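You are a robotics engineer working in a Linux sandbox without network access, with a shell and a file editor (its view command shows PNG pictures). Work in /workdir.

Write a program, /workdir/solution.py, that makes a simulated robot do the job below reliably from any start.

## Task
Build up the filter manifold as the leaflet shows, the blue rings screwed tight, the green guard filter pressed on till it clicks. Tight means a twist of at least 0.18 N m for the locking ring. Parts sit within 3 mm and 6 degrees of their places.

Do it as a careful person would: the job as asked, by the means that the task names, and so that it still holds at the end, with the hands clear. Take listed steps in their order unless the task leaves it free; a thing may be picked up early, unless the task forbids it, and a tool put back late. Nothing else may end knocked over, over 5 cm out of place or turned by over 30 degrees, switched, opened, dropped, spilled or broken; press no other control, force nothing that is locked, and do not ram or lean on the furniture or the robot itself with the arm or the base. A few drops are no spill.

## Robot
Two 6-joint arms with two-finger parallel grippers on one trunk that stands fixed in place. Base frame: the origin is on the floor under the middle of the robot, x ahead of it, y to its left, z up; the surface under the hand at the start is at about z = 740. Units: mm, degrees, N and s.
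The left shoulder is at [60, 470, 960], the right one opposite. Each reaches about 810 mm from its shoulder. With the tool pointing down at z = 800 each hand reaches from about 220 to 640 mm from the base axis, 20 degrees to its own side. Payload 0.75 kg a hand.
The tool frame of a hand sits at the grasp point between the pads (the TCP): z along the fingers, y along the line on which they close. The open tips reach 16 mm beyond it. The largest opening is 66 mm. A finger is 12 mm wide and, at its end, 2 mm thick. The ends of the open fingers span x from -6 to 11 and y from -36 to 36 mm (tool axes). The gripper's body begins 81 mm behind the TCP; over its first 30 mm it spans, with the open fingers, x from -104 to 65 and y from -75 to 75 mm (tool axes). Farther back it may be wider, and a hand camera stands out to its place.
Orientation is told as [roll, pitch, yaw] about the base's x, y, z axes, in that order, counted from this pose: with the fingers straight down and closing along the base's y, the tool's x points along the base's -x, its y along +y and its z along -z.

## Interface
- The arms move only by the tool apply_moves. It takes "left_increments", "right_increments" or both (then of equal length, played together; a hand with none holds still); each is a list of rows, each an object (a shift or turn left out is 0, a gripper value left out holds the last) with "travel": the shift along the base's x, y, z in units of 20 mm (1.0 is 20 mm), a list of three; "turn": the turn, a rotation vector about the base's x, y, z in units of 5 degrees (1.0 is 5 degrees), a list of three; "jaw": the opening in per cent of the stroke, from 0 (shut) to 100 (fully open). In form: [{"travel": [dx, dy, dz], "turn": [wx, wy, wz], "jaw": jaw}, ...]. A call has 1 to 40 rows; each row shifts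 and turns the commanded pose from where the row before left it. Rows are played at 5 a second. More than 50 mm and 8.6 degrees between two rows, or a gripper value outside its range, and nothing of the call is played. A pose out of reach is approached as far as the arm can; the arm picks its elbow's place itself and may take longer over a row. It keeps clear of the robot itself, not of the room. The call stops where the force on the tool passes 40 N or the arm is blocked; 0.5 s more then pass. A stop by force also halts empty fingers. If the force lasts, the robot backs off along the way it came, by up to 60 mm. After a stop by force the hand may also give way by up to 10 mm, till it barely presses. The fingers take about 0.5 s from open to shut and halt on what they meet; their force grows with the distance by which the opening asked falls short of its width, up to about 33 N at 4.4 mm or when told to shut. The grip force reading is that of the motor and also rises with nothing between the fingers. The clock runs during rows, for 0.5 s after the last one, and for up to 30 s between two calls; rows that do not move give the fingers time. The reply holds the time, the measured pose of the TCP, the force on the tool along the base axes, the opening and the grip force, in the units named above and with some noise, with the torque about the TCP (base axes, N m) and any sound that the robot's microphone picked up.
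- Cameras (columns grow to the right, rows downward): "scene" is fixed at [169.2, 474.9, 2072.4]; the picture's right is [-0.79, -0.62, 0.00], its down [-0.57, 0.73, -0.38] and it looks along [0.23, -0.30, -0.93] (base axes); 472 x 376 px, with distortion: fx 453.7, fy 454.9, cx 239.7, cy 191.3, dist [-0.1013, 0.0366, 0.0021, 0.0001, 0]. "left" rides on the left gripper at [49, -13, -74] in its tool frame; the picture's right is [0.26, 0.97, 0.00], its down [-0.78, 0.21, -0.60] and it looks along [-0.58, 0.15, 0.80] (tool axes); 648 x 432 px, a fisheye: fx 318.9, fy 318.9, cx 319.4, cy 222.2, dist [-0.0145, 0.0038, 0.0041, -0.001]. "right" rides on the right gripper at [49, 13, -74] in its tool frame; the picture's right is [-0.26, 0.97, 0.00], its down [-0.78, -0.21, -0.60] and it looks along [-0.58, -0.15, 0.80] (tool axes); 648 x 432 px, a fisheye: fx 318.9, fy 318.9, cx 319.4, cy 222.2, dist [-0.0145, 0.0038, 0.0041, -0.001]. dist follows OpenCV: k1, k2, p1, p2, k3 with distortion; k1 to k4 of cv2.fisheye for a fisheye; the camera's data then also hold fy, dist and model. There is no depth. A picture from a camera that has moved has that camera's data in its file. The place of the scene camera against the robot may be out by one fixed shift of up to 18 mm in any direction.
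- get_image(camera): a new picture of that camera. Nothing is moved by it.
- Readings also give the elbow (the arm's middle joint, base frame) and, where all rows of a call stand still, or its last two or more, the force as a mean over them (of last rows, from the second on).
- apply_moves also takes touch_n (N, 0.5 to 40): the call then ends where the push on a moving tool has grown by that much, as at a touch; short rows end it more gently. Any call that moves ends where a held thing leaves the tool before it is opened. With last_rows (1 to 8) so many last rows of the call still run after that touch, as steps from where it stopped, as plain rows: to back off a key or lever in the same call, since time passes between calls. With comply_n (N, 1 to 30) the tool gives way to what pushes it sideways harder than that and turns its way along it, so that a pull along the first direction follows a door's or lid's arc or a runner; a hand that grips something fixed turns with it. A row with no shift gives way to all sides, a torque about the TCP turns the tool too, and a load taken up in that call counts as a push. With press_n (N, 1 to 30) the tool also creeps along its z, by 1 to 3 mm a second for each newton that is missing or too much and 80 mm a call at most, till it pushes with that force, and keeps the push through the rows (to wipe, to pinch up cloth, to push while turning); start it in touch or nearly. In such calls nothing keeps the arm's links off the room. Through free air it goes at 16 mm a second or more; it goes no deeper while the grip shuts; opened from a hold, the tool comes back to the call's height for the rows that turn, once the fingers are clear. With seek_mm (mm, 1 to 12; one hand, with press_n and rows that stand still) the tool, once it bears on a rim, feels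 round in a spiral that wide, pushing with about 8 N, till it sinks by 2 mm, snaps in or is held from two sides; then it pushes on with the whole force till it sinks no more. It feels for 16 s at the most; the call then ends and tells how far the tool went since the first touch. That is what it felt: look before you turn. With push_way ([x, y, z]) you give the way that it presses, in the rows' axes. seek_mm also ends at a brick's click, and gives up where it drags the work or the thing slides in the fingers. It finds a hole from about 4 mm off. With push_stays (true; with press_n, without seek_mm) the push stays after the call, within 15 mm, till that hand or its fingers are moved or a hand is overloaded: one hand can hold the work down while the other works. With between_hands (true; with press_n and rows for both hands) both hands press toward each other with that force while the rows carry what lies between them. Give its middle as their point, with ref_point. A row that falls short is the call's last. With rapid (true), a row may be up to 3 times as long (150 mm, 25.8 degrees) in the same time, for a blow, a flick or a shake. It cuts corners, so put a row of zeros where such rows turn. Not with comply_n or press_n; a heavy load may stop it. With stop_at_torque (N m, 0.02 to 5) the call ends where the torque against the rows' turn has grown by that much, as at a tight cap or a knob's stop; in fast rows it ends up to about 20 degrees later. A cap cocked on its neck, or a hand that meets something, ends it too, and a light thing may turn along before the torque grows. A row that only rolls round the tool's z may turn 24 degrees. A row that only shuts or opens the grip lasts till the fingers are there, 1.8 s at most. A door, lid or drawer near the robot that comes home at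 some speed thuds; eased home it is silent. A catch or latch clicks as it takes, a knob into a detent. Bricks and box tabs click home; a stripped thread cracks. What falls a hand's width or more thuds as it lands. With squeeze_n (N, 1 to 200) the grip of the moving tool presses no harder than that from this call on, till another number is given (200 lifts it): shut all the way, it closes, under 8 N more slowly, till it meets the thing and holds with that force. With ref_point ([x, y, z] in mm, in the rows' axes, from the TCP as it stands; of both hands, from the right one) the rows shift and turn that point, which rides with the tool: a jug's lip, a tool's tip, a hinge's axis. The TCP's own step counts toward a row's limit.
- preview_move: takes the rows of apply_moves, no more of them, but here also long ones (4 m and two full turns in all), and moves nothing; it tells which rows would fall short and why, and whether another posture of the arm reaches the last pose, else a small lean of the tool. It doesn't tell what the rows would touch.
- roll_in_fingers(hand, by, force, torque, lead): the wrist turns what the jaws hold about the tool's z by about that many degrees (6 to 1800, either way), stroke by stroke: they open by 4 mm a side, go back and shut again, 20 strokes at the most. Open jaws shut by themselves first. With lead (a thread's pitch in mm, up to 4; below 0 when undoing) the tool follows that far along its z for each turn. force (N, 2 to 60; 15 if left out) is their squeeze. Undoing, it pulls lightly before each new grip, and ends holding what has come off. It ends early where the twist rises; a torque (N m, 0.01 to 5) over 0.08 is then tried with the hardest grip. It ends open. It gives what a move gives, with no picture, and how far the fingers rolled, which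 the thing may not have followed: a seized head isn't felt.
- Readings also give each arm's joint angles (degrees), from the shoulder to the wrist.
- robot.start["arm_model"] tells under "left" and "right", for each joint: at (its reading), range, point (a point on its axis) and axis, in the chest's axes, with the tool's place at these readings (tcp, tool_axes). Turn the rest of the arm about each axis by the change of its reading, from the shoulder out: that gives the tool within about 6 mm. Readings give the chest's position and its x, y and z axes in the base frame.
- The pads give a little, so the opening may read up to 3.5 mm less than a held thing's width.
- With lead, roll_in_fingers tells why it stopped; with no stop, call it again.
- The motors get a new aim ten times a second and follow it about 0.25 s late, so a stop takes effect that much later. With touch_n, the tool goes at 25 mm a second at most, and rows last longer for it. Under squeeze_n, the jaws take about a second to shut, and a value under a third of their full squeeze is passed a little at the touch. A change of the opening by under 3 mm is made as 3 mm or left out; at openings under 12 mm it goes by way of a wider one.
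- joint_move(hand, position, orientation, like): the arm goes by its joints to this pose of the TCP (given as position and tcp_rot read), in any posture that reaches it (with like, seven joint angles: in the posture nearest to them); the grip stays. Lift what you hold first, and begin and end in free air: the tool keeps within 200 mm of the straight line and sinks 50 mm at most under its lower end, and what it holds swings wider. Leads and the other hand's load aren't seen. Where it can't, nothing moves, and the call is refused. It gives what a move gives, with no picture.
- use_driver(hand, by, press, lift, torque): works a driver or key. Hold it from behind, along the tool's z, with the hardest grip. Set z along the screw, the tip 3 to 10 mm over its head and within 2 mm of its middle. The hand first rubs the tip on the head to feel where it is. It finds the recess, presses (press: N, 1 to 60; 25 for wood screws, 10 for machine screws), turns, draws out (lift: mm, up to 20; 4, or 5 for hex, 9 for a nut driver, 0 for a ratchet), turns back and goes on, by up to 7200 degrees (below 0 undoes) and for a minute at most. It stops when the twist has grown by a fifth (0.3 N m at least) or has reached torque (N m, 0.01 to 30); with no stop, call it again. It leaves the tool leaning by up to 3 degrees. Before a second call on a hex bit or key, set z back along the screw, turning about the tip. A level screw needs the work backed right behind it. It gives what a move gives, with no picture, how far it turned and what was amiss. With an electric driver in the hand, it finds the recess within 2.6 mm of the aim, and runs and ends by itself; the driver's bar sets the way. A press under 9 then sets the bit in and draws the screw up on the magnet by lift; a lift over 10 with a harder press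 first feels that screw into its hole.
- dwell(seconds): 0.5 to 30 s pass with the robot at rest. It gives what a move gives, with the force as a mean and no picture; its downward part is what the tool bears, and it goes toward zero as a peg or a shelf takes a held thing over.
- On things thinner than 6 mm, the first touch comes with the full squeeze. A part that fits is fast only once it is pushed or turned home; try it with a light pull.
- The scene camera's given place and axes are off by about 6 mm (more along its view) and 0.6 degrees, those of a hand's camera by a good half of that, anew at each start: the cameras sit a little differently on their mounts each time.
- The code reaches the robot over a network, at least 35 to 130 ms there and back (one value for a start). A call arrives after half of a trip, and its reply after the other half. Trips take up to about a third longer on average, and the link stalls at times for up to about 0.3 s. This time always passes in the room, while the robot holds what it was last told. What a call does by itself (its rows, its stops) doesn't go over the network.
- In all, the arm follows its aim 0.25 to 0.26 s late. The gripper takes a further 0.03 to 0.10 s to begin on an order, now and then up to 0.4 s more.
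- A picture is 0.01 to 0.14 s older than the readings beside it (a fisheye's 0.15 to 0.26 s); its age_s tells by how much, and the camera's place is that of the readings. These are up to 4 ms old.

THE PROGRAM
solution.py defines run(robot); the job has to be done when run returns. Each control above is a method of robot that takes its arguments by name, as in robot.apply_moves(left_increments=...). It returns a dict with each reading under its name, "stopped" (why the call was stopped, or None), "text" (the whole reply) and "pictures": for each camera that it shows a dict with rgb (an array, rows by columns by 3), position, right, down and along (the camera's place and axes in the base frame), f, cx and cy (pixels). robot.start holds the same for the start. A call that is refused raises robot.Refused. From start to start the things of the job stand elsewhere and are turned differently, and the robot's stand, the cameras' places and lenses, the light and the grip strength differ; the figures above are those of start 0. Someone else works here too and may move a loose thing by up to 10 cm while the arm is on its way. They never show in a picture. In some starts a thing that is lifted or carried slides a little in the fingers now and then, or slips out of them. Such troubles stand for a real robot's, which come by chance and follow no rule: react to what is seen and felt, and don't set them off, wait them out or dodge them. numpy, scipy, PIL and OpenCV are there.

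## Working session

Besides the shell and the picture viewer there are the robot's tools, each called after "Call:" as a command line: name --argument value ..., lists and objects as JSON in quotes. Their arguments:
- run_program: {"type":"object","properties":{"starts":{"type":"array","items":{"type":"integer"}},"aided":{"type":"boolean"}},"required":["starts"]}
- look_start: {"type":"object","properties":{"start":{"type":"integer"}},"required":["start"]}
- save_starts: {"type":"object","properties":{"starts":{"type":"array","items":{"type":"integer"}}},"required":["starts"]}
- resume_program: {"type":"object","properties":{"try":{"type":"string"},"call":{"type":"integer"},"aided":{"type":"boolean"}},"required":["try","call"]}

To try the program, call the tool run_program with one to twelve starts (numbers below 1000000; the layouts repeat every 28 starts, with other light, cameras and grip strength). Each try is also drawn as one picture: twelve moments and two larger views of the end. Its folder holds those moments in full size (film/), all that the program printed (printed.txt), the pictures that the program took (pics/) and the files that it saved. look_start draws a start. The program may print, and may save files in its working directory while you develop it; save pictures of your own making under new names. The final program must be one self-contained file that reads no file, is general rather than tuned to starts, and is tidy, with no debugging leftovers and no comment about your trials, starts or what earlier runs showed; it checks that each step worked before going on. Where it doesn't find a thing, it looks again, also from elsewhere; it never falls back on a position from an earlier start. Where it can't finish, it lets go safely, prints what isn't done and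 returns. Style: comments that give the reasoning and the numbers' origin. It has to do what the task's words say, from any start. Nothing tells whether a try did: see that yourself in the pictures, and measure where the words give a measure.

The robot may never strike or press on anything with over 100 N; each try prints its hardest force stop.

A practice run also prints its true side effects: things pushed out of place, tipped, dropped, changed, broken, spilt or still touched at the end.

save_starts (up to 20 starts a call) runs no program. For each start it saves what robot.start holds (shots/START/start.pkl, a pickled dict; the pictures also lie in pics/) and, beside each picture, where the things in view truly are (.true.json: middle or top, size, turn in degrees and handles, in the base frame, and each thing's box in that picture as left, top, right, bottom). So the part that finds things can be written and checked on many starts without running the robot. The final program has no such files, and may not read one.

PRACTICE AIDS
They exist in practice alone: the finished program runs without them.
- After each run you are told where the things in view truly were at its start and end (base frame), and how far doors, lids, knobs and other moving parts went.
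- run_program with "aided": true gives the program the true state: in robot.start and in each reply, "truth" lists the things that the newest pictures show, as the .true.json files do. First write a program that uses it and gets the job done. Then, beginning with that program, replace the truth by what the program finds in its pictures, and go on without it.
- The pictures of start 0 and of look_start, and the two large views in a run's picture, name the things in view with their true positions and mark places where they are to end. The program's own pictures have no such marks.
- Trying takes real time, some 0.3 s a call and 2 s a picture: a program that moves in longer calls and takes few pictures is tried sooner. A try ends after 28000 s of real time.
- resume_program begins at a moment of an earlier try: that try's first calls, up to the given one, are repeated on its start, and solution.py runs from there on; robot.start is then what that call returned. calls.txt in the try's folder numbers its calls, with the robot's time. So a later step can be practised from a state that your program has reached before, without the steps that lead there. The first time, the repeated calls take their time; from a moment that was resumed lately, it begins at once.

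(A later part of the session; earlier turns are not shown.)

```bash
cd /workdir; cat dev/src/00*.py 2>/dev/null; cat dev/src/10_arm.py
```

```text
import collections
import functools
import itertools

import cv2
import numpy as np
from scipy.ndimage import map_coordinates
from scipy.optimize import least_squares
from scipy.spatial import ConvexHull
from scipy.spatial.transform import Rotation

DEG = np.pi / 180
UP = np.array([0.0, 0.0, 1.0])
TABLE = 740.0  # the bench top; the arms are calibrated against it, so it is 740 by definition


class Trouble(Exception):
    """A step did not work; the caller looks again and tries anew."""


# ----------------------------------------------------------------------------- geometry

def unit(v):
    return v / (np.linalg.norm(v, axis=-1, keepdims=True) + 1e-12)


def angle(a, b):
    return np.arccos(np.clip((a * b).sum(-1), -1, 1))


def about(axis, turn):
    """Rotation matrices about x, y or z (0, 1, 2) for any array of angles."""
    turn = np.asarray(turn, float)
    i, j = (axis + 1) % 3, (axis + 2) % 3
    R = np.zeros(turn.shape + (3, 3))
    R[..., axis, axis] = 1
    R[..., i, i] = R[..., j, j] = np.cos(turn)
    R[..., j, i], R[..., i, j] = np.sin(turn), -np.sin(turn)
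    return R


def spin(vector):
    return Rotation.from_rotvec(vector).as_matrix()


def spin_between(R_from, R_to):
    return Rotation.from_matrix(R_to @ np.swapaxes(R_from, -1, -2)).as_rotvec()


def nearest_rotation(M):
    u, _, vt = np.linalg.svd(M)
    return u @ vt


def frame_of(axis):
    """A frame with z along the axis and y level."""
    y = np.cross(UP, axis)
    y = unit(y) if np.linalg.norm(y) > 0.05 else unit(np.cross(axis, [1.0, 0, 0]))
    return np.array([np.cross(y, axis), y, axis]).T


# ----------------------------------------------------------------------------- arms

# Link lengths and joint ranges are those of robot.start["arm_model"]. The joints are waist,
# shoulder, elbow, forearm roll, wrist pitch and wrist roll. The elbow keeps 17 degrees from
# straight and the wrist 14 from straight, where the robot's own controller stalls.
UPPER_ARM, FOREARM, HAND = np.array([60.0, 0, 300]), 300.0, 199.7
LOWEST = np.array([-120, -90, 28, -120, 14, -168]) * DEG
HIGHEST = np.array([120, 66, 170, 120, 121, 168]) * DEG
TOOL_IN_HAND = np.array([[0, 0, 1.0], [0, 1, 0], [-1, 0, 0]])
DOWN = np.diag([-1.0, 1, -1])  # the tool at roll, pitch and yaw 0

STIFFNESS = np.array([65.0, 250, 230, 35, 85, 10])  # N m per rad, from pushing on the bench

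# What the calibration finds for each arm, and the spread to expect of it (mm, rad, rad per N m).
ZERO, SHIFT, LEAN, FLEX = slice(0, 6), slice(6, 9), slice(9, 11), slice(11, 15)
LENS_SHIFT, LENS_TURN = slice(15, 18), slice(18, 21)
ERROR_SPREAD = np.r_[[2.5 * DEG] * 6, [4.0] * 3, [0.5 * DEG] * 2,
                     np.array([0.1, 0.1, 0.3, 0.4]) * DEG, 3.2, 2.0, 3.5, [0.25 * DEG] * 3]


def links(q):
    """Elbow, wrist and TCP (from the shoulder), the tool's axes and the joints' axes."""
    upper = about(2, q[..., 0]) @ about(1, q[..., 1])
    fore = upper @ about(1, q[..., 2] - np.pi / 2)
    rolled = fore @ about(0, q[..., 3])
    hand = rolled @ about(1, q[..., 4]) @ about(0, q[..., 5])
    elbow = upper @ UPPER_ARM
    wrist = elbow + FOREARM * fore[..., 0]
    axes = np.stack([UP + 0 * elbow, upper[..., 1], upper[..., 1], fore[..., 0], rolled[..., 1],
                     hand[..., 0]], -2)
    return elbow, wrist, wrist + HAND * hand[..., 0], hand @ TOOL_IN_HAND, axes


def solve_joints(p, R):
    """Elbow-up joints for tool poses given from the shoulder; NaN beyond reach."""
    wrist = p - HAND * R[..., 2]
    d, upper = np.linalg.norm(wrist, axis=-1), np.linalg.norm(UPPER_ARM)
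    crank = np.arctan2(UPPER_ARM[0], UPPER_ARM[2])
    with np.errstate(invalid="ignore"):
        rise = np.arccos((upper ** 2 + d ** 2 - FOREARM ** 2) / (2 * upper * d))
        bend = np.arccos((upper ** 2 + FOREARM ** 2 - d ** 2) / (2 * upper * FOREARM))
    waist = np.arctan2(wrist[..., 1], wrist[..., 0])
    shoulder = np.arctan2(np.hypot(wrist[..., 0], wrist[..., 1]), wrist[..., 2]) - rise - crank
    elbow = np.pi - bend + crank
    fore = about(2, waist) @ about(1, shoulder + elbow - np.pi / 2)
    M = np.swapaxes(fore, -1, -2) @ R @ TOOL_IN_HAND.T
    return np.stack([waist, shoulder, elbow, np.arctan2(M[..., 1, 0], -M[..., 2, 0]),
                     np.arccos(np.clip(M[..., 0, 0], -1, 1)),
                     np.arctan2(M[..., 0, 1], M[..., 0, 2])], -1)


def weight_torques(q):
    """Rough torques (N m) of the arm's weight on shoulder, elbow, forearm roll and wrist pitch."""
    elbow, wrist, tcp, _, axes = links(q)
    hand = 9.0 * 0.45 * (tcp - wrist)  # about 9 N a link, near its middle
    fore = hand + 9.0 * 1.5 * (wrist - elbow)
    moments = np.stack([fore + 9.0 * 2.5 * elbow, fore, hand, hand], -2)
    return (np.cross(moments, -UP) * axes[..., 1:5, :]).sum(-1) / 1000


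def friction(q):
    """How far each joint trails its command while it slides, measured by stepping the command.

    The shoulder's gear binds the more, the more weight it bears."""
    return np.array([0.09, 0.15 + 0.078 * abs(weight_torques(q)[0]), 0.42, 0.22, 0.2, 0.08]) * DEG


class Arm:
    """One arm. Joint values are always those that the motors read; poses are true ones."""

    def __init__(self, robot, side):
        self.robot, self.side = robot, side
        self.sign = 1 if side == "left" else -1
        self.shoulder = np.array([60.0, 470 * self.sign, 960])
        # The hand camera as the task gives it, with the digits that the pictures' data add.
        self.lens = np.array([48.5, -12.85 * self.sign, -73.7])
        self.lens_axes = nearest_rotation(np.array([[0.2559 * self.sign, 0.9667, 0],
                                                    [-0.7759, 0.2053 * self.sign, -0.5966],
                                                    [-0.5767, 0.1528 * self.sign, 0.8025]]).T)
        self.error = np.zeros(len(ERROR_SPREAD))
        self.lag = np.zeros(6)  # how far the command is thought to be ahead of each joint
        self.load = None  # the part in the fingers, in the tool's frame
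        self.read(robot.start)

    def read(self, reply):
        side = self.side
        R = Rotation.from_euler("xyz", reply[side + "_tcp_rot"], degrees=True).as_matrix() @ DOWN
        self.q = solve_joints(np.array(reply[side + "_position"]) - self.shoulder, R)
        self.width = float(reply[side + "_gripper_width"])
        self.reply = reply
        return reply

    def _base(self, error):
        return self.shoulder + error[SHIFT], spin([*error[LEAN], 0])

    def tool(self, q=None, error=None):
        """True place and axes of the tool."""
        error = self.error if error is None else error
        q = (self.q if q is None else q) + error[ZERO]
        q[..., 1:5] += error[FLEX] * weight_torques(q)
        origin, lean = self._base(error)
        _, _, p, R, _ = links(q)
        return origin + p @ lean.T, lean @ R

    def camera(self, q, error=None):
        error = self.error if error is None else error
        p, R = self.tool(q, error)
        return (p + R @ (self.lens + error[LENS_SHIFT]),
                R @ spin(error[LENS_TURN]) @ self.lens_axes)

    def joints(self, p, R, slack=0.0):
        """Joint readings that put the tool truly there; NaN where the arm can't."""
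        origin, lean = self._base(self.error)
        q = solve_joints((p - origin) @ lean, lean.T @ R)
        q[..., 1:5] -= self.error[FLEX] * weight_torques(q)
        q -= self.error[ZERO]
        return np.where(((q >= LOWEST - slack) & (q <= HIGHEST + slack)).all(-1, keepdims=True), q, np.nan)

    def call(self, rows, **options):
        return self.read(self.robot.apply_moves(**{self.side + "_increments": rows}, **options))

    def play(self, commands, turning=True, jaw=None, **options):
        """Take the command through these joint sets, one a row; gives why it stopped, if it did."""
        _, _, p, R, _ = links(np.array([self.q + self.lag, *commands]))
        # The robot rounds each row's shift to 0.1 mm; rounding the sum keeps that from adding up.
        rows = [{"travel": (shift / 20).tolist()} for shift in np.diff(np.round(p - p[0], 1), axis=0)]
        for row, turn in zip(rows, spin_between(R[:-1], R[1:]) if turning else ()):
            row["turn"] = (turn / (5 * DEG)).tolist()
        if jaw is not None:
            rows[0]["jaw"] = float(np.clip(jaw / 0.66, 0, 100))
        for first in range(0, len(rows), 40):
            stopped = self.call(rows[first:first + 40], **options)["stopped"]
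            self.lag = (commands[-1] - self.q) * (not stopped)  # a stop sets the command back
            if stopped:
                return stopped
        return None

    def follow(self, legs, jaw=None, rest=True, **options):
        """Go through (joints, mm per row) legs, the command leading each joint by its friction.

        To come to rest the lead is taken back at the end, so that no joint creeps on."""
        if not np.isfinite([goal for goal, _ in legs]).all():
            raise Trouble("out of the %s arm's reach" % self.side)
        start, commands = self.q, []
        for goal, step in legs:
            _, _, p, R, _ = links(np.linspace(start, goal, 5))
            count = 4 * max(np.linalg.norm(np.diff(p, axis=0), axis=1).max() / step,
                            np.linalg.norm(spin_between(R[:-1], R[1:]), axis=1).max()
                            / (min(step, 18) * 0.36 * DEG))
            lead = np.clip((goal - start) / (0.1 * DEG), -1, 1) * friction(goal)
            commands += list(np.linspace(start, goal, int(count) + 2)[1:] + lead)
            slid, start = np.abs(goal - start) > 1.2 * DEG, goal
        stopped = self.play(commands + [commands[-1]] * (1 + rest) + [start] * rest, jaw=jaw, **options)
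        # The arm sags by up to 14 mm, so the command is best known from where the joints that
        # slid have come to rest.
        self.lag = np.clip(np.where(slid, lead * (not (rest or stopped)), self.lag), -friction(self.q), friction(self.q))
        return stopped

    def nudge(self, *ways):
        """Shift the command by these ways, one a row, without turning it.

        A call that turns puts the tool off by 0.15 degrees, a millimetre at the tips."""
        _, _, p, R, _ = links(self.q + self.lag)
        slopes = self.tool(solve_joints(p + np.eye(3), R))[0] - self.tool(solve_joints(p, R))[0]
        commands = solve_joints(p + np.cumsum(ways, 0) @ np.linalg.inv(slopes), R)
        if not np.isfinite(commands).all():
            raise Trouble("out of the %s arm's reach" % self.side)
        return self.play(commands, turning=False)

    def aim(self, command, step):
        """Take the command itself to these joints, whatever the arm does."""
        start = self.q + self.lag
        count = int(np.linalg.norm(links(command)[2] - links(start)[2]) / step) + 2
        return self.play(np.linspace(start, command, count)[1:])

    def at(self, point):
        """Where a point is that rides with the tool."""
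        p, R = self.tool()
        return p + R @ point

    def ahead(self, point):
        """How far the command is ahead of such a point."""
        p, R = self.tool(self.q + self.lag)
        return p + R @ point - self.at(point)

    def sideways(self):
        """The way that the waist moves the hand."""
        return np.array([-np.sin(self.q[0]), np.cos(self.q[0]), 0])
```

```bash
cd /workdir; cat dev/src/20_shapes.py; cat dev/src/30_vision.py
```

```text
# ----------------------------------------------------------------------------- shapes

class Shape:
    """A round thing: its half outline as (radius, height) corners, anticlockwise, in mm.

    `faint` lists the corners that make no visible edge."""

    def __init__(self, outline, faint=()):
        self.outline, self.faint = np.array(outline, float), faint
        self.radius, self.top = self.outline.max(0)
        self.middle = (self.outline[:, 1].min() + self.top) / 2
        self.size = np.hypot(self.radius, self.top - self.middle)
        # Signed distances on a 0.25 mm grid: to the thing, and to it with its hollows filled.
        mask = np.zeros((1000, 500), np.uint8)
        cv2.fillPoly(mask, [np.round((self.outline + [0, 80]) * 64).astype(np.int32)], 1, shift=4)
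        self.hollow, self.filled = (
            (cv2.distanceTransform(1 - solid, cv2.DIST_L2, 5) - cv2.distanceTransform(solid, cv2.DIST_L2, 5)) / 4
            for solid in (mask, np.maximum.accumulate(mask[:, ::-1], 1)[:, ::-1].copy()))
        self.skin = np.array([(r * np.cos(a), r * np.sin(a), z)
                              for one, two in zip(self.outline, np.roll(self.outline, -1, 0))
                              for r, z in np.linspace(one, two, int(np.linalg.norm(two - one) / 12) + 1, False)
                              for a in np.linspace(0, 2 * np.pi, int(r * 0.7) + 1, False)])
        # It can rest on each side of its hull: these are the tilts of the axis.
        hull = ConvexHull(np.vstack([self.outline, self.outline * (-1, 1)]) - (0, self.middle))
        self.rests = sorted(np.arccos(-nz) for (nr, nz, _), ends in zip(hull.equations, hull.simplices)
                            if nr > -1e-6 and np.linalg.norm(np.diff(hull.points[ends], axis=0)) > 7)

    def poses(self, tilts, step=22.5 * DEG):
        """(axis, height of the middle) when it touches a level top with its axis so tilted."""
        r, z = self.outline.T
        return [(about(2, heading) @ about(1, tilt) @ UP,
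                 (r * np.sin(tilt) - (z - self.middle) * np.cos(tilt)).max())
                for tilt in tilts for heading in (np.arange(0, 6.28, step) if np.sin(tilt) > 0.1 else [0])]

    @staticmethod
    def cell(r, z):
        return np.clip(z * 4 + 320.5, 0, 999).astype(int), np.minimum(r * 4 + 0.5, 499).astype(int)

    def hides(self, eye, X):
        """Which of the points (in the shape's frame) it hides from the eye."""
        way = unit(eye - X)
        nearest = ((UP * self.middle - X) * way).sum(1, keepdims=True)
        along = np.clip(nearest + np.arange(-self.size, self.size, 1.2), 0.8,
                        np.linalg.norm(eye - X, axis=1, keepdims=True))
        P = X[:, None] + way[:, None] * along[..., None]
        return (self.hollow[self.cell(np.hypot(P[..., 0], P[..., 1]), P[..., 2])] < -0.45).any(1)

    @functools.lru_cache(None)
    def contour(self, slant, distance):
        """Points and directions of the edges seen from an eye in the x-z plane, 4 px apart."""
        eye = UP * self.middle + distance * np.array([np.sin(slant), 0, np.cos(slant)])
        spacing, rows = 4 * distance / 320, []
        for i, (r, z) in enumerate(self.outline):
            if r > 0 and i not in self.faint:
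                for a in np.linspace(0, 2 * np.pi, int(np.clip(6.3 * r / spacing, 8, 80)), False):
                    rows.append([r * np.cos(a), r * np.sin(a), z, -np.sin(a), np.cos(a), 0])
            dr, dz = self.outline[(i + 1) % len(self.outline)] - (r, z)
            grazing = dz * r - dr * (z - eye[2])  # where the sight line just touches this wall
            if dz > 2 and abs(grazing) < dz * eye[0]:
                count = max(1, int(np.hypot(dr, dz) * np.sin(slant) / spacing))
                for t, side in itertools.product((np.arange(count) + 0.5) / count, (-1, 1)):
                    a = side * np.arccos(grazing / (dz * eye[0]))
                    out = np.array([np.cos(a), np.sin(a), 0])
                    rows.append([*((r + t * dr) * out + (z + t * dz) * UP), *(dr * out + dz * UP)])
        rows = np.array(rows)
        rows = rows[~self.hides(eye, rows[:, :3])]
        return rows[:, :3], unit(rows[:, 3:])


SHAPES = {
    "guard": Shape([(0, 0), (8, 0), (8, 20), (21.8, 20), (21.8, 28), (4.2, 32), (4.2, 49), (0, 49)],
                   faint=[2, 5]),
    "bung": Shape([(5, 0), (13.4, 0), (15.6, 17), (21, 17), (21, 28), (5.6, 28), (5, 27)],
                  faint=[0, 2, 6]),
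    "head": Shape([(0, 0), (4.5, 0), (4.5, 30), (24.9, 38), (24.9, 66), (19.4, 66), (19.4, 62.5),
                   (0, 62.5)], faint=[2]),
    "frit": Shape([(0, 0), (17.9, 0), (17.9, 6), (0, 6)]),
    "funnel": Shape([(20, 0), (24.3, 0), (24.3, 2.5), (21.3, 2.5), (21.3, 62), (20, 62)],
                    faint=[0, 3, 5]),
    "ring": Shape([(25.5, 0), (29.1, 0), (29.1, 17), (22, 17), (22, 14), (25.5, 14)]),
    "lid": Shape([(0, 0), (25, 0), (25, 11.2), (6.7, 11.2), (6.7, 25), (0, 25)]),
    # The fixed things are given from the bench up.
    "cup": Shape([(0, 39), (19.2, 39), (19.2, 61.3), (15.8, 61.3), (15.8, 41), (0, 41)], faint=[4]),
    "nipple": Shape([(0, 30), (8, 30), (8, 45.2), (5, 45.2), (5, 57.5), (0, 57.5)], faint=[1]),
}


class Thing:
    """A round thing in the room: `foot` is height 0 of its outline, `axis` points up that outline."""

    def __init__(self, kind, foot, axis=UP):
        self.kind, self.shape = kind, SHAPES[kind]
        self.foot, self.axis = np.array(foot, float), np.array(axis, float)
        self.size = self.shape.size
        self.score = 0.0

    @classmethod
    def around(cls, kind, middle, axis=UP):
        return cls(kind, middle - axis * SHAPES[kind].middle, axis)

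    @property
    def middle(self):
        return self.foot + self.axis * self.shape.middle

    @property
    def skin(self):
        """Points all over its surface."""
        return self.foot + self.shape.skin @ frame_of(self.axis).T

    def move(self, shift, turn=np.eye(3)):
        middle, self.axis = self.middle + shift, turn @ self.axis
        self.foot = middle - self.axis * self.shape.middle

    def gap(self, X):
        d = X - self.foot
        z = d @ self.axis
        return self.shape.filled[self.shape.cell(np.sqrt(np.abs((d * d).sum(-1) - z * z)), z)]

    def hides(self, eye, X):
        frame = frame_of(self.axis)
        return self.shape.hides((eye - self.foot) @ frame, (X - self.foot) @ frame)

    def edges(self, eye):
        way = eye - self.middle
        distance = np.linalg.norm(way)
        x = unit(way - self.axis * (way @ self.axis) + 1e-6)
        frame = np.array([x, np.cross(self.axis, x), self.axis])
        X, T = self.shape.contour(round(angle(way / distance, self.axis) / 0.04) * 0.04,
                                  1.15 ** round(np.log(distance) / np.log(1.15)))
        return self.foot + X @ frame, T @ frame


class Block:
    """A convex solid, the hull of its corners."""

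    def __init__(self, corners):
        self.corners = np.array(corners, float)
        self.planes = ConvexHull(self.corners).equations
        alike = np.abs(self.planes[:, None] - self.planes).max(2) < 1e-4
        self.planes = self.planes[np.unique(alike.argmax(0))]
        self.middle = self.corners.mean(0)
        self.size = np.linalg.norm(self.corners - self.middle, axis=1).max()
        self.skin = self.corners

    def move(self, shift, turn=np.eye(3)):
        self.__init__(self.middle + shift + (self.corners - self.middle) @ turn.T)

    def edges(self, eye):
        on = np.abs(self.corners @ self.planes[:, :3].T + self.planes[:, 3]) < 0.05
        facing, X, T = self.planes[:, :3] @ eye + self.planes[:, 3] > 0, [], []
        for (a, on_a), (b, on_b) in itertools.combinations(zip(self.corners, on), 2):
            if (on_a & on_b).sum() > 1 and (on_a & on_b & facing).any():
                count = int(np.linalg.norm(b - a) / 5) + 1
                X += list(np.linspace(a, b, 2 * count + 1)[1::2])
                T += [unit(b - a)] * count
        return np.reshape(X, (-1, 3)), np.reshape(T, (-1, 3))

    def gap(self, X):
        return (X @ self.planes[:, :3].T + self.planes[:, 3]).max(-1)

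    def hides(self, eye, X, margin=-0.4):
        outside = self.planes[:, :3] @ eye + self.planes[:, 3] - margin
        slope = (X - eye) @ self.planes[:, :3].T + 1e-9
        meet = -outside / slope
        enter = np.where(slope < 0, meet, 0).max(-1)
        return enter < np.minimum(np.where(slope > 0, meet, 1).min(-1), 1)


def box(x, y, z):
    return np.array(list(itertools.product(x, y, z)), float)


# A finger's cross sections in the tool frame as (z, x from, x to, y from, y to), y counted
# outward from the opening. Fitted to its outline in the hand cameras at seven openings.
FINGER = np.array([(16.1, -1.7, 8.1, 0, 2), (-45, -23.7, 20.4, 6, 28.4),
                   (-44, -23, 24, 6, 28), (-52, -27, 30.5, 6.5, 33), (-81, -27, 30.5, 6.5, 36)])


@functools.lru_cache(None)
def finger_blocks(width):
    return [Block(np.vstack([box((x0, x1), (side * (width / 2 + y0), side * (width / 2 + y1)), [z])
                             for z, x0, x1, y0, y1 in sections]))
            for side in (-1, 1) for sections in (FINGER[:2], FINGER[2:])]
# ----------------------------------------------------------------------------- pictures

# Hue (OpenCV's 0 to 180) and least saturation of the coloured things.
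COLOURS = {"bung": (-6, 9, 125), "funnel": (12, 24, 95), "guard": (52, 78, 105),
           "ring": (103, 118, 115)}


class View:
    """A picture of a hand camera, with the camera's true place."""

    def __init__(self, arm, picture):
        self.arm, self.width, self.rgb = arm, arm.width, picture["rgb"]
        self.focal = np.array([picture["f"], picture["fy"]], np.float32)
        self.centre = np.array([picture["cx"], picture["cy"]], np.float32)
        self.bend = np.array(picture["dist"], np.float32)
        axes = nearest_rotation(np.array([picture["right"], picture["down"], picture["along"]]).T)
        R = axes @ arm.lens_axes.T
        self.q = solve_joints(np.array(picture["position"]) - R @ arm.lens - arm.shoulder, R)
        self.slack = np.zeros(6)  # this picture's own small departure from the arm's model
        self.place()

    def place(self):
        eye, axes = self.arm.camera(self.q)
        self.eye, self.axes = eye + self.slack[:3], spin(self.slack[3:]) @ axes
        self.tool = self.arm.tool(self.q)

    def project(self, X):
        Q = (X - self.eye).astype(np.float32) @ self.axes.astype(np.float32)
        r = np.sqrt(Q[..., 0] ** 2 + Q[..., 1] ** 2) + 1e-6
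        a = np.arctan2(r, Q[..., 2])
        return Q[..., :2] * (a * self._stretch(np.minimum(a, 1.4)) / r)[..., None] * self.focal + self.centre

    def _stretch(self, a):
        k, s = self.bend, a * a
        return 1 + s * (k[0] + s * (k[1] + s * (k[2] + s * k[3])))

    def rays(self, pixels):
        d = (np.asarray(pixels, float) - self.centre) / self.focal
        a = r = np.linalg.norm(d, axis=-1, keepdims=True) + 1e-9
        for _ in range(3):
            a = r / self._stretch(a)
        return np.concatenate([d * np.sin(a) / r, np.cos(a)], -1) @ self.axes.T

    def on_level(self, pixels, z):
        way = self.rays(pixels)
        return self.eye + way * (z - self.eye[2]) / np.minimum(way[..., 2:], -1e-3)

    def slopes(self, X):
        """Pixels per mm of a shift along the base's axes, (points, 2, 3)."""
        step = np.eye(3)[:, None] * 0.5
        return np.moveaxis(self.project(X + step) - self.project(X - step), 0, -1).astype(float)

    def shows(self, X):
        """Which points lie in the picture and are not behind a finger."""
        pixels, (p, R) = self.project(X), self.tool
        rows, columns = self.rgb.shape[:2]
        good = ((pixels > 5) & (pixels < (columns - 6, rows - 6))).all(-1)
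        good &= np.linalg.norm(pixels - self.centre, axis=-1) < 338  # the fisheye's dark corners
        for block in finger_blocks(round(self.width * 2) / 2):
            good &= ~block.hides((self.eye - p) @ R, (X - p) @ R, margin=0.6)
        return good

    def free(self):
        rows, columns = self.rgb.shape[:2]
        pixels = np.dstack(np.meshgrid(np.arange(1.5, columns, 4), np.arange(1.5, rows, 4)))
        good = self.shows(self.eye + 300 * self.rays(pixels)).astype(np.uint8)
        return cv2.resize(cv2.erode(good, np.ones((2, 2))), (columns, rows),
                          interpolation=cv2.INTER_NEAREST)

    def smooth(self):
        return cv2.GaussianBlur(self.rgb.astype(np.float32), (0, 0), 0.7)

    def grain(self):
        """Per pixel: the edge's direction (as doubled angle) times how clear it is, and `free`."""
        image = cv2.GaussianBlur(self.smooth, (0, 0), 0.7)
        gx, gy = cv2.Sobel(image, -1, 1, 0) / 8, cv2.Sobel(image, -1, 0, 1) / 8
        xx, xy, yy = (gx * gx).sum(2), (gx * gy).sum(2), (gy * gy).sum(2)
        noise = max(5.0, 5 * np.median((xx + yy)[self.free > 0]))
        weight = self.free / (xx + yy + noise)
        return np.dstack([(xx - yy) * weight, 2 * xy * weight, self.free]).astype(np.float32)

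    def blobs(self, kind):
        """Patches of the kind's colour: (pixel, place, size against the thing's, wholly seen)."""
        low, high, least = COLOURS[kind]
        hue, saturation, value = cv2.split(cv2.cvtColor(self.smooth.astype(np.uint8), cv2.COLOR_RGB2HSV))
        mask = ((hue.astype(int) - low) % 180 <= high - low) & (saturation >= least) & (value > 45)
        mask = cv2.morphologyEx(mask.astype(np.uint8), cv2.MORPH_CLOSE, np.ones((3, 3))) & self.free
        inner, shape, found = cv2.erode(self.free, np.ones((5, 5))), SHAPES[kind], []
        for line in cv2.findContours(mask, cv2.RETR_EXTERNAL, cv2.CHAIN_APPROX_NONE)[0]:
            hull = cv2.moments(cv2.convexHull(line))
            if hull["m00"] > 60:
                pixel = np.array([hull["m10"], hull["m01"]]) / hull["m00"]
                place = self.on_level(pixel, TABLE + shape.middle)
                size = np.sqrt(hull["m00"] / np.pi) / self.focal[0] * np.linalg.norm(place - self.eye)
                if on_bench(place):
                    found.append((pixel, place, size / shape.radius,
                                  inner[line[:, 0, 1], line[:, 0, 0]].all()))
        return found

    def match(self, thing, others, reach):
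        """Look for the thing's edges within `reach` px across where they should be.

        Gives the edge points, how their pixels move across the edge per mm, the offsets found
        and how far each is to be trusted."""
        X, T = thing.edges(self.eye)
        seen = self.shows(X)
        way = unit(thing.middle - self.eye)
        for other in others:
            d = other.middle - self.eye
            if (other is not thing and seen.any()
                    and np.linalg.norm(np.cross(d, way)) < other.size + thing.size):
                seen[seen] = ~other.hides(self.eye, X[seen])
        if seen.sum() < 8:
            return None
        X, T = X[seen], T[seen]
        slopes = self.slopes(X)
        along = unit(np.einsum("nij,nj->ni", slopes, T))
        across = along[:, ::-1] * (-1, 1)
        steps = np.arange(-reach - 1, reach + 1.01, 0.5)
        line = self.project(X)[:, None] + across[:, None] * steps[:, None]
        # Three lines side by side: an edge that runs another way fades in their mean.
        colours = sum(cv2.remap(self.smooth, (line + along[:, None] * s).astype(np.float32), None,
                                cv2.INTER_CUBIC) for s in (-1.5, 0, 1.5)) / 3
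        rise = np.linalg.norm(colours[:, 2:] - colours[:, :-2], axis=2)
        before, at, after, steps = rise[:, :-2], rise[:, 1:-1], rise[:, 2:], steps[2:-2]
        merit = np.sqrt(at) * np.exp(-0.5 * (steps / (0.8 * reach)) ** 2) * (at >= before) * (at >= after)
        best = np.arange(len(X)), merit.argmax(1)
        offset = steps[best[1]] + np.clip(0.25 * (after - before)[best]
                                          / ((2 * at - before - after)[best] + 1e-3), -0.3, 0.3)
        trust = np.clip((at[best] - 2.5) / 6, 0, 1) * (merit[best] > 0)
        return X, np.einsum("ni,nij->nj", across, slopes), offset, trust


def on_bench(place):
    """Within the arms' reach in front of the robot."""
    return 180 < place[0] < 860 and abs(place[1]) < 660


def views_of(places, views, count):
    """For each place the nearest views that show it, those that show all round it first."""
    probes = np.array(places)[:, None] + [(0, 0, 0), (22, 0, 0), (-22, 0, 0), (0, 22, 0), (0, -22, 0)]
    far = np.array([np.linalg.norm(probes[:, 0] - view.eye, axis=1)
                    / (view.shows(probes).mean(1) + 0.01) ** 2 for view in views]).T
    return [[views[i] for i in row.argsort()[:count] if row[i] < 750] for row in far]


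def slide(thing, views, offsets):
    """How well the pictures' edges agree with the thing at each of these offsets (0 to 1)."""
    total, count = 0, 25  # so that a few points can't score high by chance
    for view in views:
        X, T = thing.edges(view.eye)
        X, T = X[::len(X) // 60 + 1], T[::len(X) // 60 + 1]
        along = unit(view.project(X + T) - view.project(X))
        wanted = np.zeros((len(X), 3, 2), np.float32)
        wanted[:, :2, 0] = np.c_[along[:, 1] ** 2 - along[:, 0] ** 2, -2 * along[:, 0] * along[:, 1]]
        wanted[:, 2, 1] = 1
        grain = cv2.remap(view.grain, view.project(X + offsets[:, None]), None, cv2.INTER_LINEAR)
        agreeing, shown = (grain.reshape(len(offsets), -1) @ wanted.reshape(-1, 2)).T
        total, count = total + agreeing, count + shown
    return total / count


def level_grid(half, step):
    line = np.arange(-half, half + 0.01, step)
    return box(line, line, [0])


def fit(thing, views, others=(), spread=(10, 10, 10), tilt=0.2, reaches=(5, 3, 2, 2), frame=np.eye(3)):
    """Move the thing till its edges lie on those in the pictures; gives the share that do.

    `spread` (mm along the frame's axes) and `tilt` (rad about them) say how sure its present
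    pose is."""
    weights = 1 / np.r_[spread, np.broadcast_to(tilt, 3)] ** 2
    both = np.kron(np.eye(2), frame)
    prior, moved = both @ np.diag(weights) @ both.T, np.zeros(6)
    agreeing = count = 0
    for reach in reaches:
        H, g, agreeing, count = prior.copy(), -prior @ moved, 0, 8
        for view in views:
            matched = view.match(thing, others, reach)
            if matched is not None:
                X, slope, offset, trust = matched
                A = np.c_[slope, np.cross(X - thing.middle, slope)]
                # The errors of neighbouring points are alike, so a view counts as 30 at most.
                w = trust / (1 + (offset / (0.45 * reach)) ** 2) ** 2 * min(1, 30 / len(X)) / 0.4 ** 2
                H += A.T @ (A * w[:, None])
                g += A.T @ (w * offset)
                agreeing += (trust * np.exp(-0.5 * (offset / 0.8) ** 2)).sum()
                count += len(X)
        step = np.linalg.solve(H, g)
        thing.move(step[:3], spin(step[3:]))
        moved += step
    thing.score = agreeing / count
    return thing.score
```

```bash
cd /workdir; cat dev/src/40_calib.py dev/src/45_find.py
```

```text
# ----------------------------------------------------------------------------- calibration

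def place_camera(arm, views):
    """Find where the camera truly sits, from the open fingers' outline in its pictures."""
    grey = np.median([view.smooth.max(2) for view in views], 0)  # the room fades, the fingers stay
    rows, columns = grey.shape
    dark = grey < (np.percentile(grey[rows // 2:], 25) + np.median(grey[:rows // 4, 150:-150])) / 2
    solid = np.zeros(grey.shape, np.uint8)
    cv2.drawContours(solid, cv2.findContours(np.vstack([dark, np.ones((1, columns))]).astype(np.uint8),
                                             cv2.RETR_TREE, cv2.CHAIN_APPROX_NONE)[0], -1, 1, 1)
    solid |= dark
    light = cv2.connectedComponents(1 - solid)[1]
    outside = (light == light[rows // 6, columns // 2]).astype(np.uint8)
    gap = (cv2.distanceTransform(outside, cv2.DIST_L2, 5) - 0.5) * outside - (
        cv2.distanceTransform(1 - outside, cv2.DIST_L2, 5) - 0.5) * (1 - outside)
    (z0, a0, b0, in0, out0), (z1, a1, b1, in1, out1) = FINGER[:2]
    tip, half = np.array([a0, in0, z0]), views[0].width / 2
    edge = np.vstack([np.linspace(tip, (a1, in1, z1), 40)[2:29], np.linspace(tip, (b0, in0, z0), 9)[2:7],
                      np.linspace((b0, out0, z0), (b1, out1, z1), 40)[1:22]]) + (0, half, 0)
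    edge, view, error = np.vstack([edge, edge * (1, -1, 1)]), views[0], arm.error.copy()
    lens = slice(LENS_SHIFT.start, LENS_TURN.stop)

    def misfit(mount):
        error[lens] = mount * ERROR_SPREAD[lens]
        view.eye, view.axes = arm.camera(view.q, error)
        p, R = view.tool
        return np.r_[map_coordinates(gap, view.project(p + edge @ R.T).T[::-1], order=1, mode="nearest"),
                     0.7 * mount]

    mount = np.zeros(6)
    for scale in (20, 4, 1):
        mount = least_squares(misfit, mount, lambda m: np.stack(
            [(misfit(m + d) - misfit(m - d)) / 0.1 for d in np.eye(6) * 0.05], 1),
            loss="cauchy", f_scale=scale).x
    arm.error[lens] = mount * ERROR_SPREAD[lens]
    arm.expected = arm.error.copy()
    for view in views:
        view.place()


def adjust(views, sightings, scale, level=0.3):
    """One step of fitting the arms' errors and the things' places to the sightings.

    A sighting is (view, owner, points, px per mm, offsets, trust), the points being those of a
    thing or on another view's sight lines; offsets well beyond `scale` px count little. The things
    stand on the bench within `level` mm, which ties the frame to the bench."""
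    arms = list(dict.fromkeys(view.arm for view in views))
    things = list(dict.fromkeys(s[1] for s in sightings if isinstance(s[1], Thing)))
    count = len(ERROR_SPREAD)
    sizes = [count] * len(arms) + [6] * len(views) + [3] * len(things)
    index = dict(zip(arms + views + things, np.split(np.arange(sum(sizes)), np.cumsum(sizes))))
    H, g = np.zeros((sum(sizes),) * 2), np.zeros(sum(sizes))

    def expect(owner, departure, spread):
        H[index[owner], index[owner]] += 1 / spread ** 2
        g[index[owner]] -= departure / spread ** 2

    sway = {}
    for arm in arms:
        spread = ERROR_SPREAD.copy()
        spread[LENS_SHIFT] = 0.4  # known from the fingers
        expect(arm, arm.error - arm.expected, spread)
        mine = [view for view in views if view.arm is arm]
        q = np.array([view.q for view in mine])
        eye, axes = arm.camera(q)
        changed = [arm.camera(q, arm.error + d) for d in np.eye(count) * 1e-4]
        sway.update(zip(mine, np.stack([np.c_[e - eye, spin_between(axes, a)] for e, a in changed], -1) / 1e-4))
    for view in views:
        expect(view, view.slack, np.r_[[0.25] * 3, [0.06 * DEG] * 3])
    for thing in things:
        off = thing.foot[2] - TABLE
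        expect(thing, off * UP, np.array([100, 100, level + off ** 2 / (10 * level)]))
    for view, owner, X, slope, offset, trust in sightings:
        A = np.zeros((len(X), len(g)))
        for mover, sign in ((view, -1), (owner, 1)):
            if isinstance(mover, View):
                A[:, index[mover]] = sign * np.c_[slope, np.cross(X - mover.eye, slope)]
                A[:, index[mover.arm]] += A[:, index[mover]] @ sway[mover]
            else:
                A[:, index[mover]] = slope
        w = trust / (1 + (offset / scale) ** 2) ** 2 * min(1, 20 / len(X)) / max(0.4, scale / 3) ** 2
        H += A.T @ (A * w[:, None])
        g += A.T @ (w * offset)
    step = np.linalg.solve(H, g)
    for arm in arms:
        arm.error += step[index[arm]]
    for view in views:
        view.slack += step[index[view]]
        view.place()
    for thing in things:
        thing.foot += step[index[thing]]


def group(items, places, radius):
    """Gather the items whose places lie together; the fullest groups come first."""
    places, left, groups = np.array(places), np.arange(len(items)), []
    while len(left):
        near = np.linalg.norm(places[left, None] - places[left], axis=2) < radius
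        best = near[near.sum(1).argmax()]
        groups.append([items[i] for i in left[best]])
        left = left[~best]
    return groups


def common_spots(views):
    """Pixels of the same spots (print, screws, corners) in two views, for all pairs of views."""
    sift, found, pairs = cv2.SIFT_create(700, contrastThreshold=0.025), [], []
    for view in views:
        points, marks = sift.detectAndCompute(cv2.cvtColor(view.rgb, cv2.COLOR_RGB2GRAY),
                                              cv2.erode(view.free, np.ones((7, 7))))
        if len(points) > 10:
            # This detector reports its points a quarter of a pixel too far right and down.
            found.append((view, np.array([point.pt for point in points]) - 0.25, unit(np.sqrt(marks))))
    for (first, pixels1, marks1), (second, pixels2, marks2) in itertools.combinations(found, 2):
        unlike = 1 - marks1 @ marks2.T
        best, (least, runner_up) = unlike.argmin(1), np.partition(unlike, 1, axis=1)[:, :2].T
        good = (least < 0.65 * runner_up) & (unlike.argmin(0)[best] == np.arange(len(best)))
        if good.sum() >= 4:
            pairs.append((first, second, pixels1[good], pixels2[best[good]]))
    return pairs


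def crossings(pairs):
    """Where the sight lines of common spots pass each other, as sightings."""
    sightings = []
    for first, second, pixels1, pixels2 in pairs:
        a, b, base = first.rays(pixels1), second.rays(pixels2), second.eye - first.eye
        normal = np.cross(a, b)
        square = (normal ** 2).sum(1) + 1e-9
        far1, far2 = (np.cross(base, b) * normal).sum(1) / square, (np.cross(base, a) * normal).sum(1) / square
        good = (np.minimum(far1, far2) > 80) & (np.maximum(far1, far2) < 700) & (square > 0.15 ** 2)
        if good.any():
            slope = (unit(normal) * first.focal[0] / np.hypot(far1, far2)[:, None])[good]
            sightings.append((first, second, (first.eye + a * far1[:, None])[good], slope, -slope @ base,
                              np.ones(good.sum())))
    return sightings


def calibrate_roughly(arms, views, pairs):
    """Bring the views into line by the coloured parts, which are told apart without calibration."""
    blobs = [(view, kind, pixel) for view in views for kind in COLOURS
             for pixel, place, size, whole in view.blobs(kind)
             if whole and 0.75 < size < 1.6 and np.linalg.norm(place - view.eye) < 520]
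    # Each arm first agrees with itself, its errors being alike from view to view; then both.
    rounds = [([arm], radius) for arm in arms for radius in (30, 22, 14)]
    for chosen, radius in rounds + [(arms, radius) for radius in (42, 25, 12, 8, 6)]:
        marks = []
        for kind in COLOURS:
            items = [(view, pixel, view.on_level(pixel, TABLE + SHAPES[kind].middle))
                     for view, name, pixel in blobs if name == kind and view.arm in chosen]
            for members in group(items, [item[2] for item in items], radius):
                thing = Thing(kind, np.mean([item[2] for item in members], 0) - UP * SHAPES[kind].middle)
                marks += [(view, thing, pixel) for view, pixel, _ in members if len(members) > 1]
        for scale in (radius, radius / 2, radius / 3):
            adjust([view for view in views if view.arm in chosen],
                   [(view, thing, np.array([thing.middle] * 2), view.slopes(thing.middle[None])[0],
                     pixel - view.project(thing.middle), np.ones(2)) for view, thing, pixel in marks]
                   + crossings([pair for pair in pairs if pair[0].arm in chosen and pair[1].arm in chosen]),
                   scale, level=2.0)


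def calibrate_finely(views, pairs, marks, others):
    """Fit the arms' errors to the edges of things that stand upright on the bench."""
    for reach in (4, 3, 2, 2):
        sightings = []
        for view, thing in itertools.product(views, marks):
            matched = np.linalg.norm(thing.middle - view.eye) < 520 and view.match(thing, others, reach)
            if matched:
                sightings.append((view, thing, *matched))
        adjust(views, sightings + crossings(pairs), 0.45 * reach)
# ----------------------------------------------------------------------------- finding things

CELL = 45.0
SURE = 0.55  # true things show 0.6 to 0.9 of their edges, chance likenesses 0.5 at most

# The work place as measured in pictures, in mm from the bench under the middle cup: x runs
# away from the robot, y along the manifold away from the nipple.
CUPS, NIPPLE = (-100, 0, 100), -160
BENCH_X, BENCH_Y = (-190, 500), (-600, 600)
FRIT_STAND, POST = -125, 14.0
LEAFLET = 422.0, 307.0


def fixtures(origin, frame):
    """The manifold's body, frit stand and rack, which are screwed down as one set, and the walls."""
    solids = [[(13 * np.cos(a), y, 28 + 13 * np.sin(a)) for a in (np.arange(8) + 0.5) * 45 * DEG
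               for y in (-170, 150)],
              box((FRIT_STAND - 18, FRIT_STAND + 18), (-104, 104), (0, 4)),
              box((112, 148), (15, 225), (0, 36)), box((107, 153), (1, 239), (0, 5.7))]
    for y in (-140, 140):
        solids += [box((-50, 50), (y - 12, y + 12), (0, 5)), box((-20, 20), (y - 5, y + 5), (0, 48))]
    for y in (-70, 0, 70):
        solids += [box((FRIT_STAND - 6, FRIT_STAND + 6), (y - 6, y + 6), (0, POST - 0.5))]
    walls = [box((-900, 600), (BENCH_Y[1], 700), (0, 900)), box((380, 600), (-900, 700), (0, 90)),
             box((BENCH_X[1], 600), (-900, 700), (0, 900))]  # the low one stands for the stores there
    return [[Block(origin + np.array(corners) @ frame.T) for corners in part] for part in (solids, walls)]


def candidates(kind, poses, places, views, keep):
    """The best matches of the kind in these poses (axis, height) round the places."""
    grid, found, best = level_grid(CELL / 2, 3), [], []
    for place, seen_by in zip(places, views_of(places, views, 4) if len(places) else ()):
        for axis, height in poses if seen_by else ():
            thing = Thing.around(kind, np.r_[place[:2], TABLE + height], axis)
            scores = slide(thing, seen_by, grid)
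            thing.move(grid[scores.argmax()])
            found.append((scores.max(), thing))
    for _, thing in sorted(found, key=lambda entry: -entry[0]):
        if len(best) < keep and not any(np.linalg.norm(thing.middle - other.middle) < 8
                                        and thing.axis @ other.axis > 0.85 for other in best):
            best.append(thing)
    return best


def busy_cells(cells, views, known):
    """Those squares of the bench that show edges which no known thing accounts for."""
    grid, edges = level_grid(CELL / 2 + 10, 3), {}
    for view in views:
        edges[view] = (np.linalg.norm(view.grain[..., :2], axis=2) > 0.6).astype(np.uint8)
        for thing in known:
            X = thing.edges(view.eye)[0]
            X = X[unit(X - view.eye) @ view.axes[:, 2] > 0.3]
            if len(X):
                hull = cv2.convexHull(view.project(X).round().astype(np.int32))
                cv2.polylines(cv2.fillConvexPoly(edges[view], hull, 0), [hull], True, 0, 5)
    return [cell for cell, seen_by in zip(cells, views_of(cells, views, 4)) if seen_by and np.median(
        [cv2.remap(edges[view], view.project(cell + grid)[None], None, cv2.INTER_NEAREST).mean()
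         for view in seen_by]) > 0.025]


def blob_places(kind, views):
    places = [place for view in views for _, place, size, _ in view.blobs(kind) if 0.4 < size < 2.0]
    return [np.mean(members, 0) for members in group(places, places, 18)]


def clash(a, b):
    """Whether two things would take up the same room."""
    return min(a.gap(b.skin).min(), b.gap(a.skin).min()) < -3.5


def refit(thing, views, others, **options):
    return fit(thing, views_of([thing.middle], views, 6)[0], others, **options)


def find_manifold(views, cells):
    """The cups and the nipple, from any two cups that stand the right way apart."""
    cups = [cup for cup in candidates("cup", [(UP, SHAPES["cup"].middle)], cells, views, 6)
            if refit(cup, views, (), spread=(10, 10, 2), tilt=0.001) > 0.45]
    best, found = 1.0, None
    for (a, b), (ya, yb) in itertools.product(itertools.permutations(cups, 2),
                                              itertools.combinations(CUPS, 2)):
        way = (b.foot - a.foot) * (1, 1, 0) / (yb - ya)
        if abs(np.linalg.norm(way) - 1) < 0.04:
            origin = np.r_[a.foot[:2], TABLE] - way * ya
            seats = [Thing("cup", origin + way * y) for y in CUPS] + [Thing("nipple", origin + way * NIPPLE)]
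            score = sum(slide(seat, views_of([seat.middle], views, 6)[0], level_grid(2, 1)).max()
                        for seat in seats)
            if score > best:
                best, found = score, seats
    return found


def find_leaflet(views, pairs):
    """The leaning card behind the work: the plane of its print, then its edges, then its prop."""
    spots = np.vstack([X[np.abs(offset) < 1] for _, _, X, _, offset, _ in crossings(pairs)])
    spots = spots[(spots[:, 2] > TABLE + 15) & (spots[:, 2] < TABLE + 300) & (np.abs(spots[:, 1]) < 550)]
    normals = np.array([about(2, yaw) @ about(1, -tilt) @ UP for yaw in np.arange(-40, 41, 2) * DEG
                        for tilt in np.arange(50, 81, 2) * DEG])
    counts = np.array([np.bincount(np.clip(-(spots @ normal) / 6 + 200, 0, 500).astype(int), minlength=501)
                       for normal in normals])
    best, layer = np.unravel_index(counts.argmax(), counts.shape)
    normal, depth = normals[best], (199.5 - layer) * 6
    for _ in range(3):
        on = spots[np.abs(spots @ normal - depth) < 4]
        fitted = np.linalg.svd(on - on.mean(0), full_matrices=False)[2][2]
        normal = fitted * np.sign(fitted @ normal)
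        depth = on.mean(0) @ normal
    down, along, _ = frame_of(normal).T
    foot = on.mean(0) + down * (TABLE - on[:, 2].mean()) / down[2]
    face = foot + box((-LEAFLET[1], 0), (-LEAFLET[0] / 2, LEAFLET[0] / 2), (-2, 0)) @ frame_of(normal).T
    shifts = np.arange(-120, 121, 2.0)[:, None] * along
    face += shifts[slide(Block(face), views, shifts).argmax()]
    return Block(np.vstack([face, face * (1, 1, 0) + UP * TABLE]))
```

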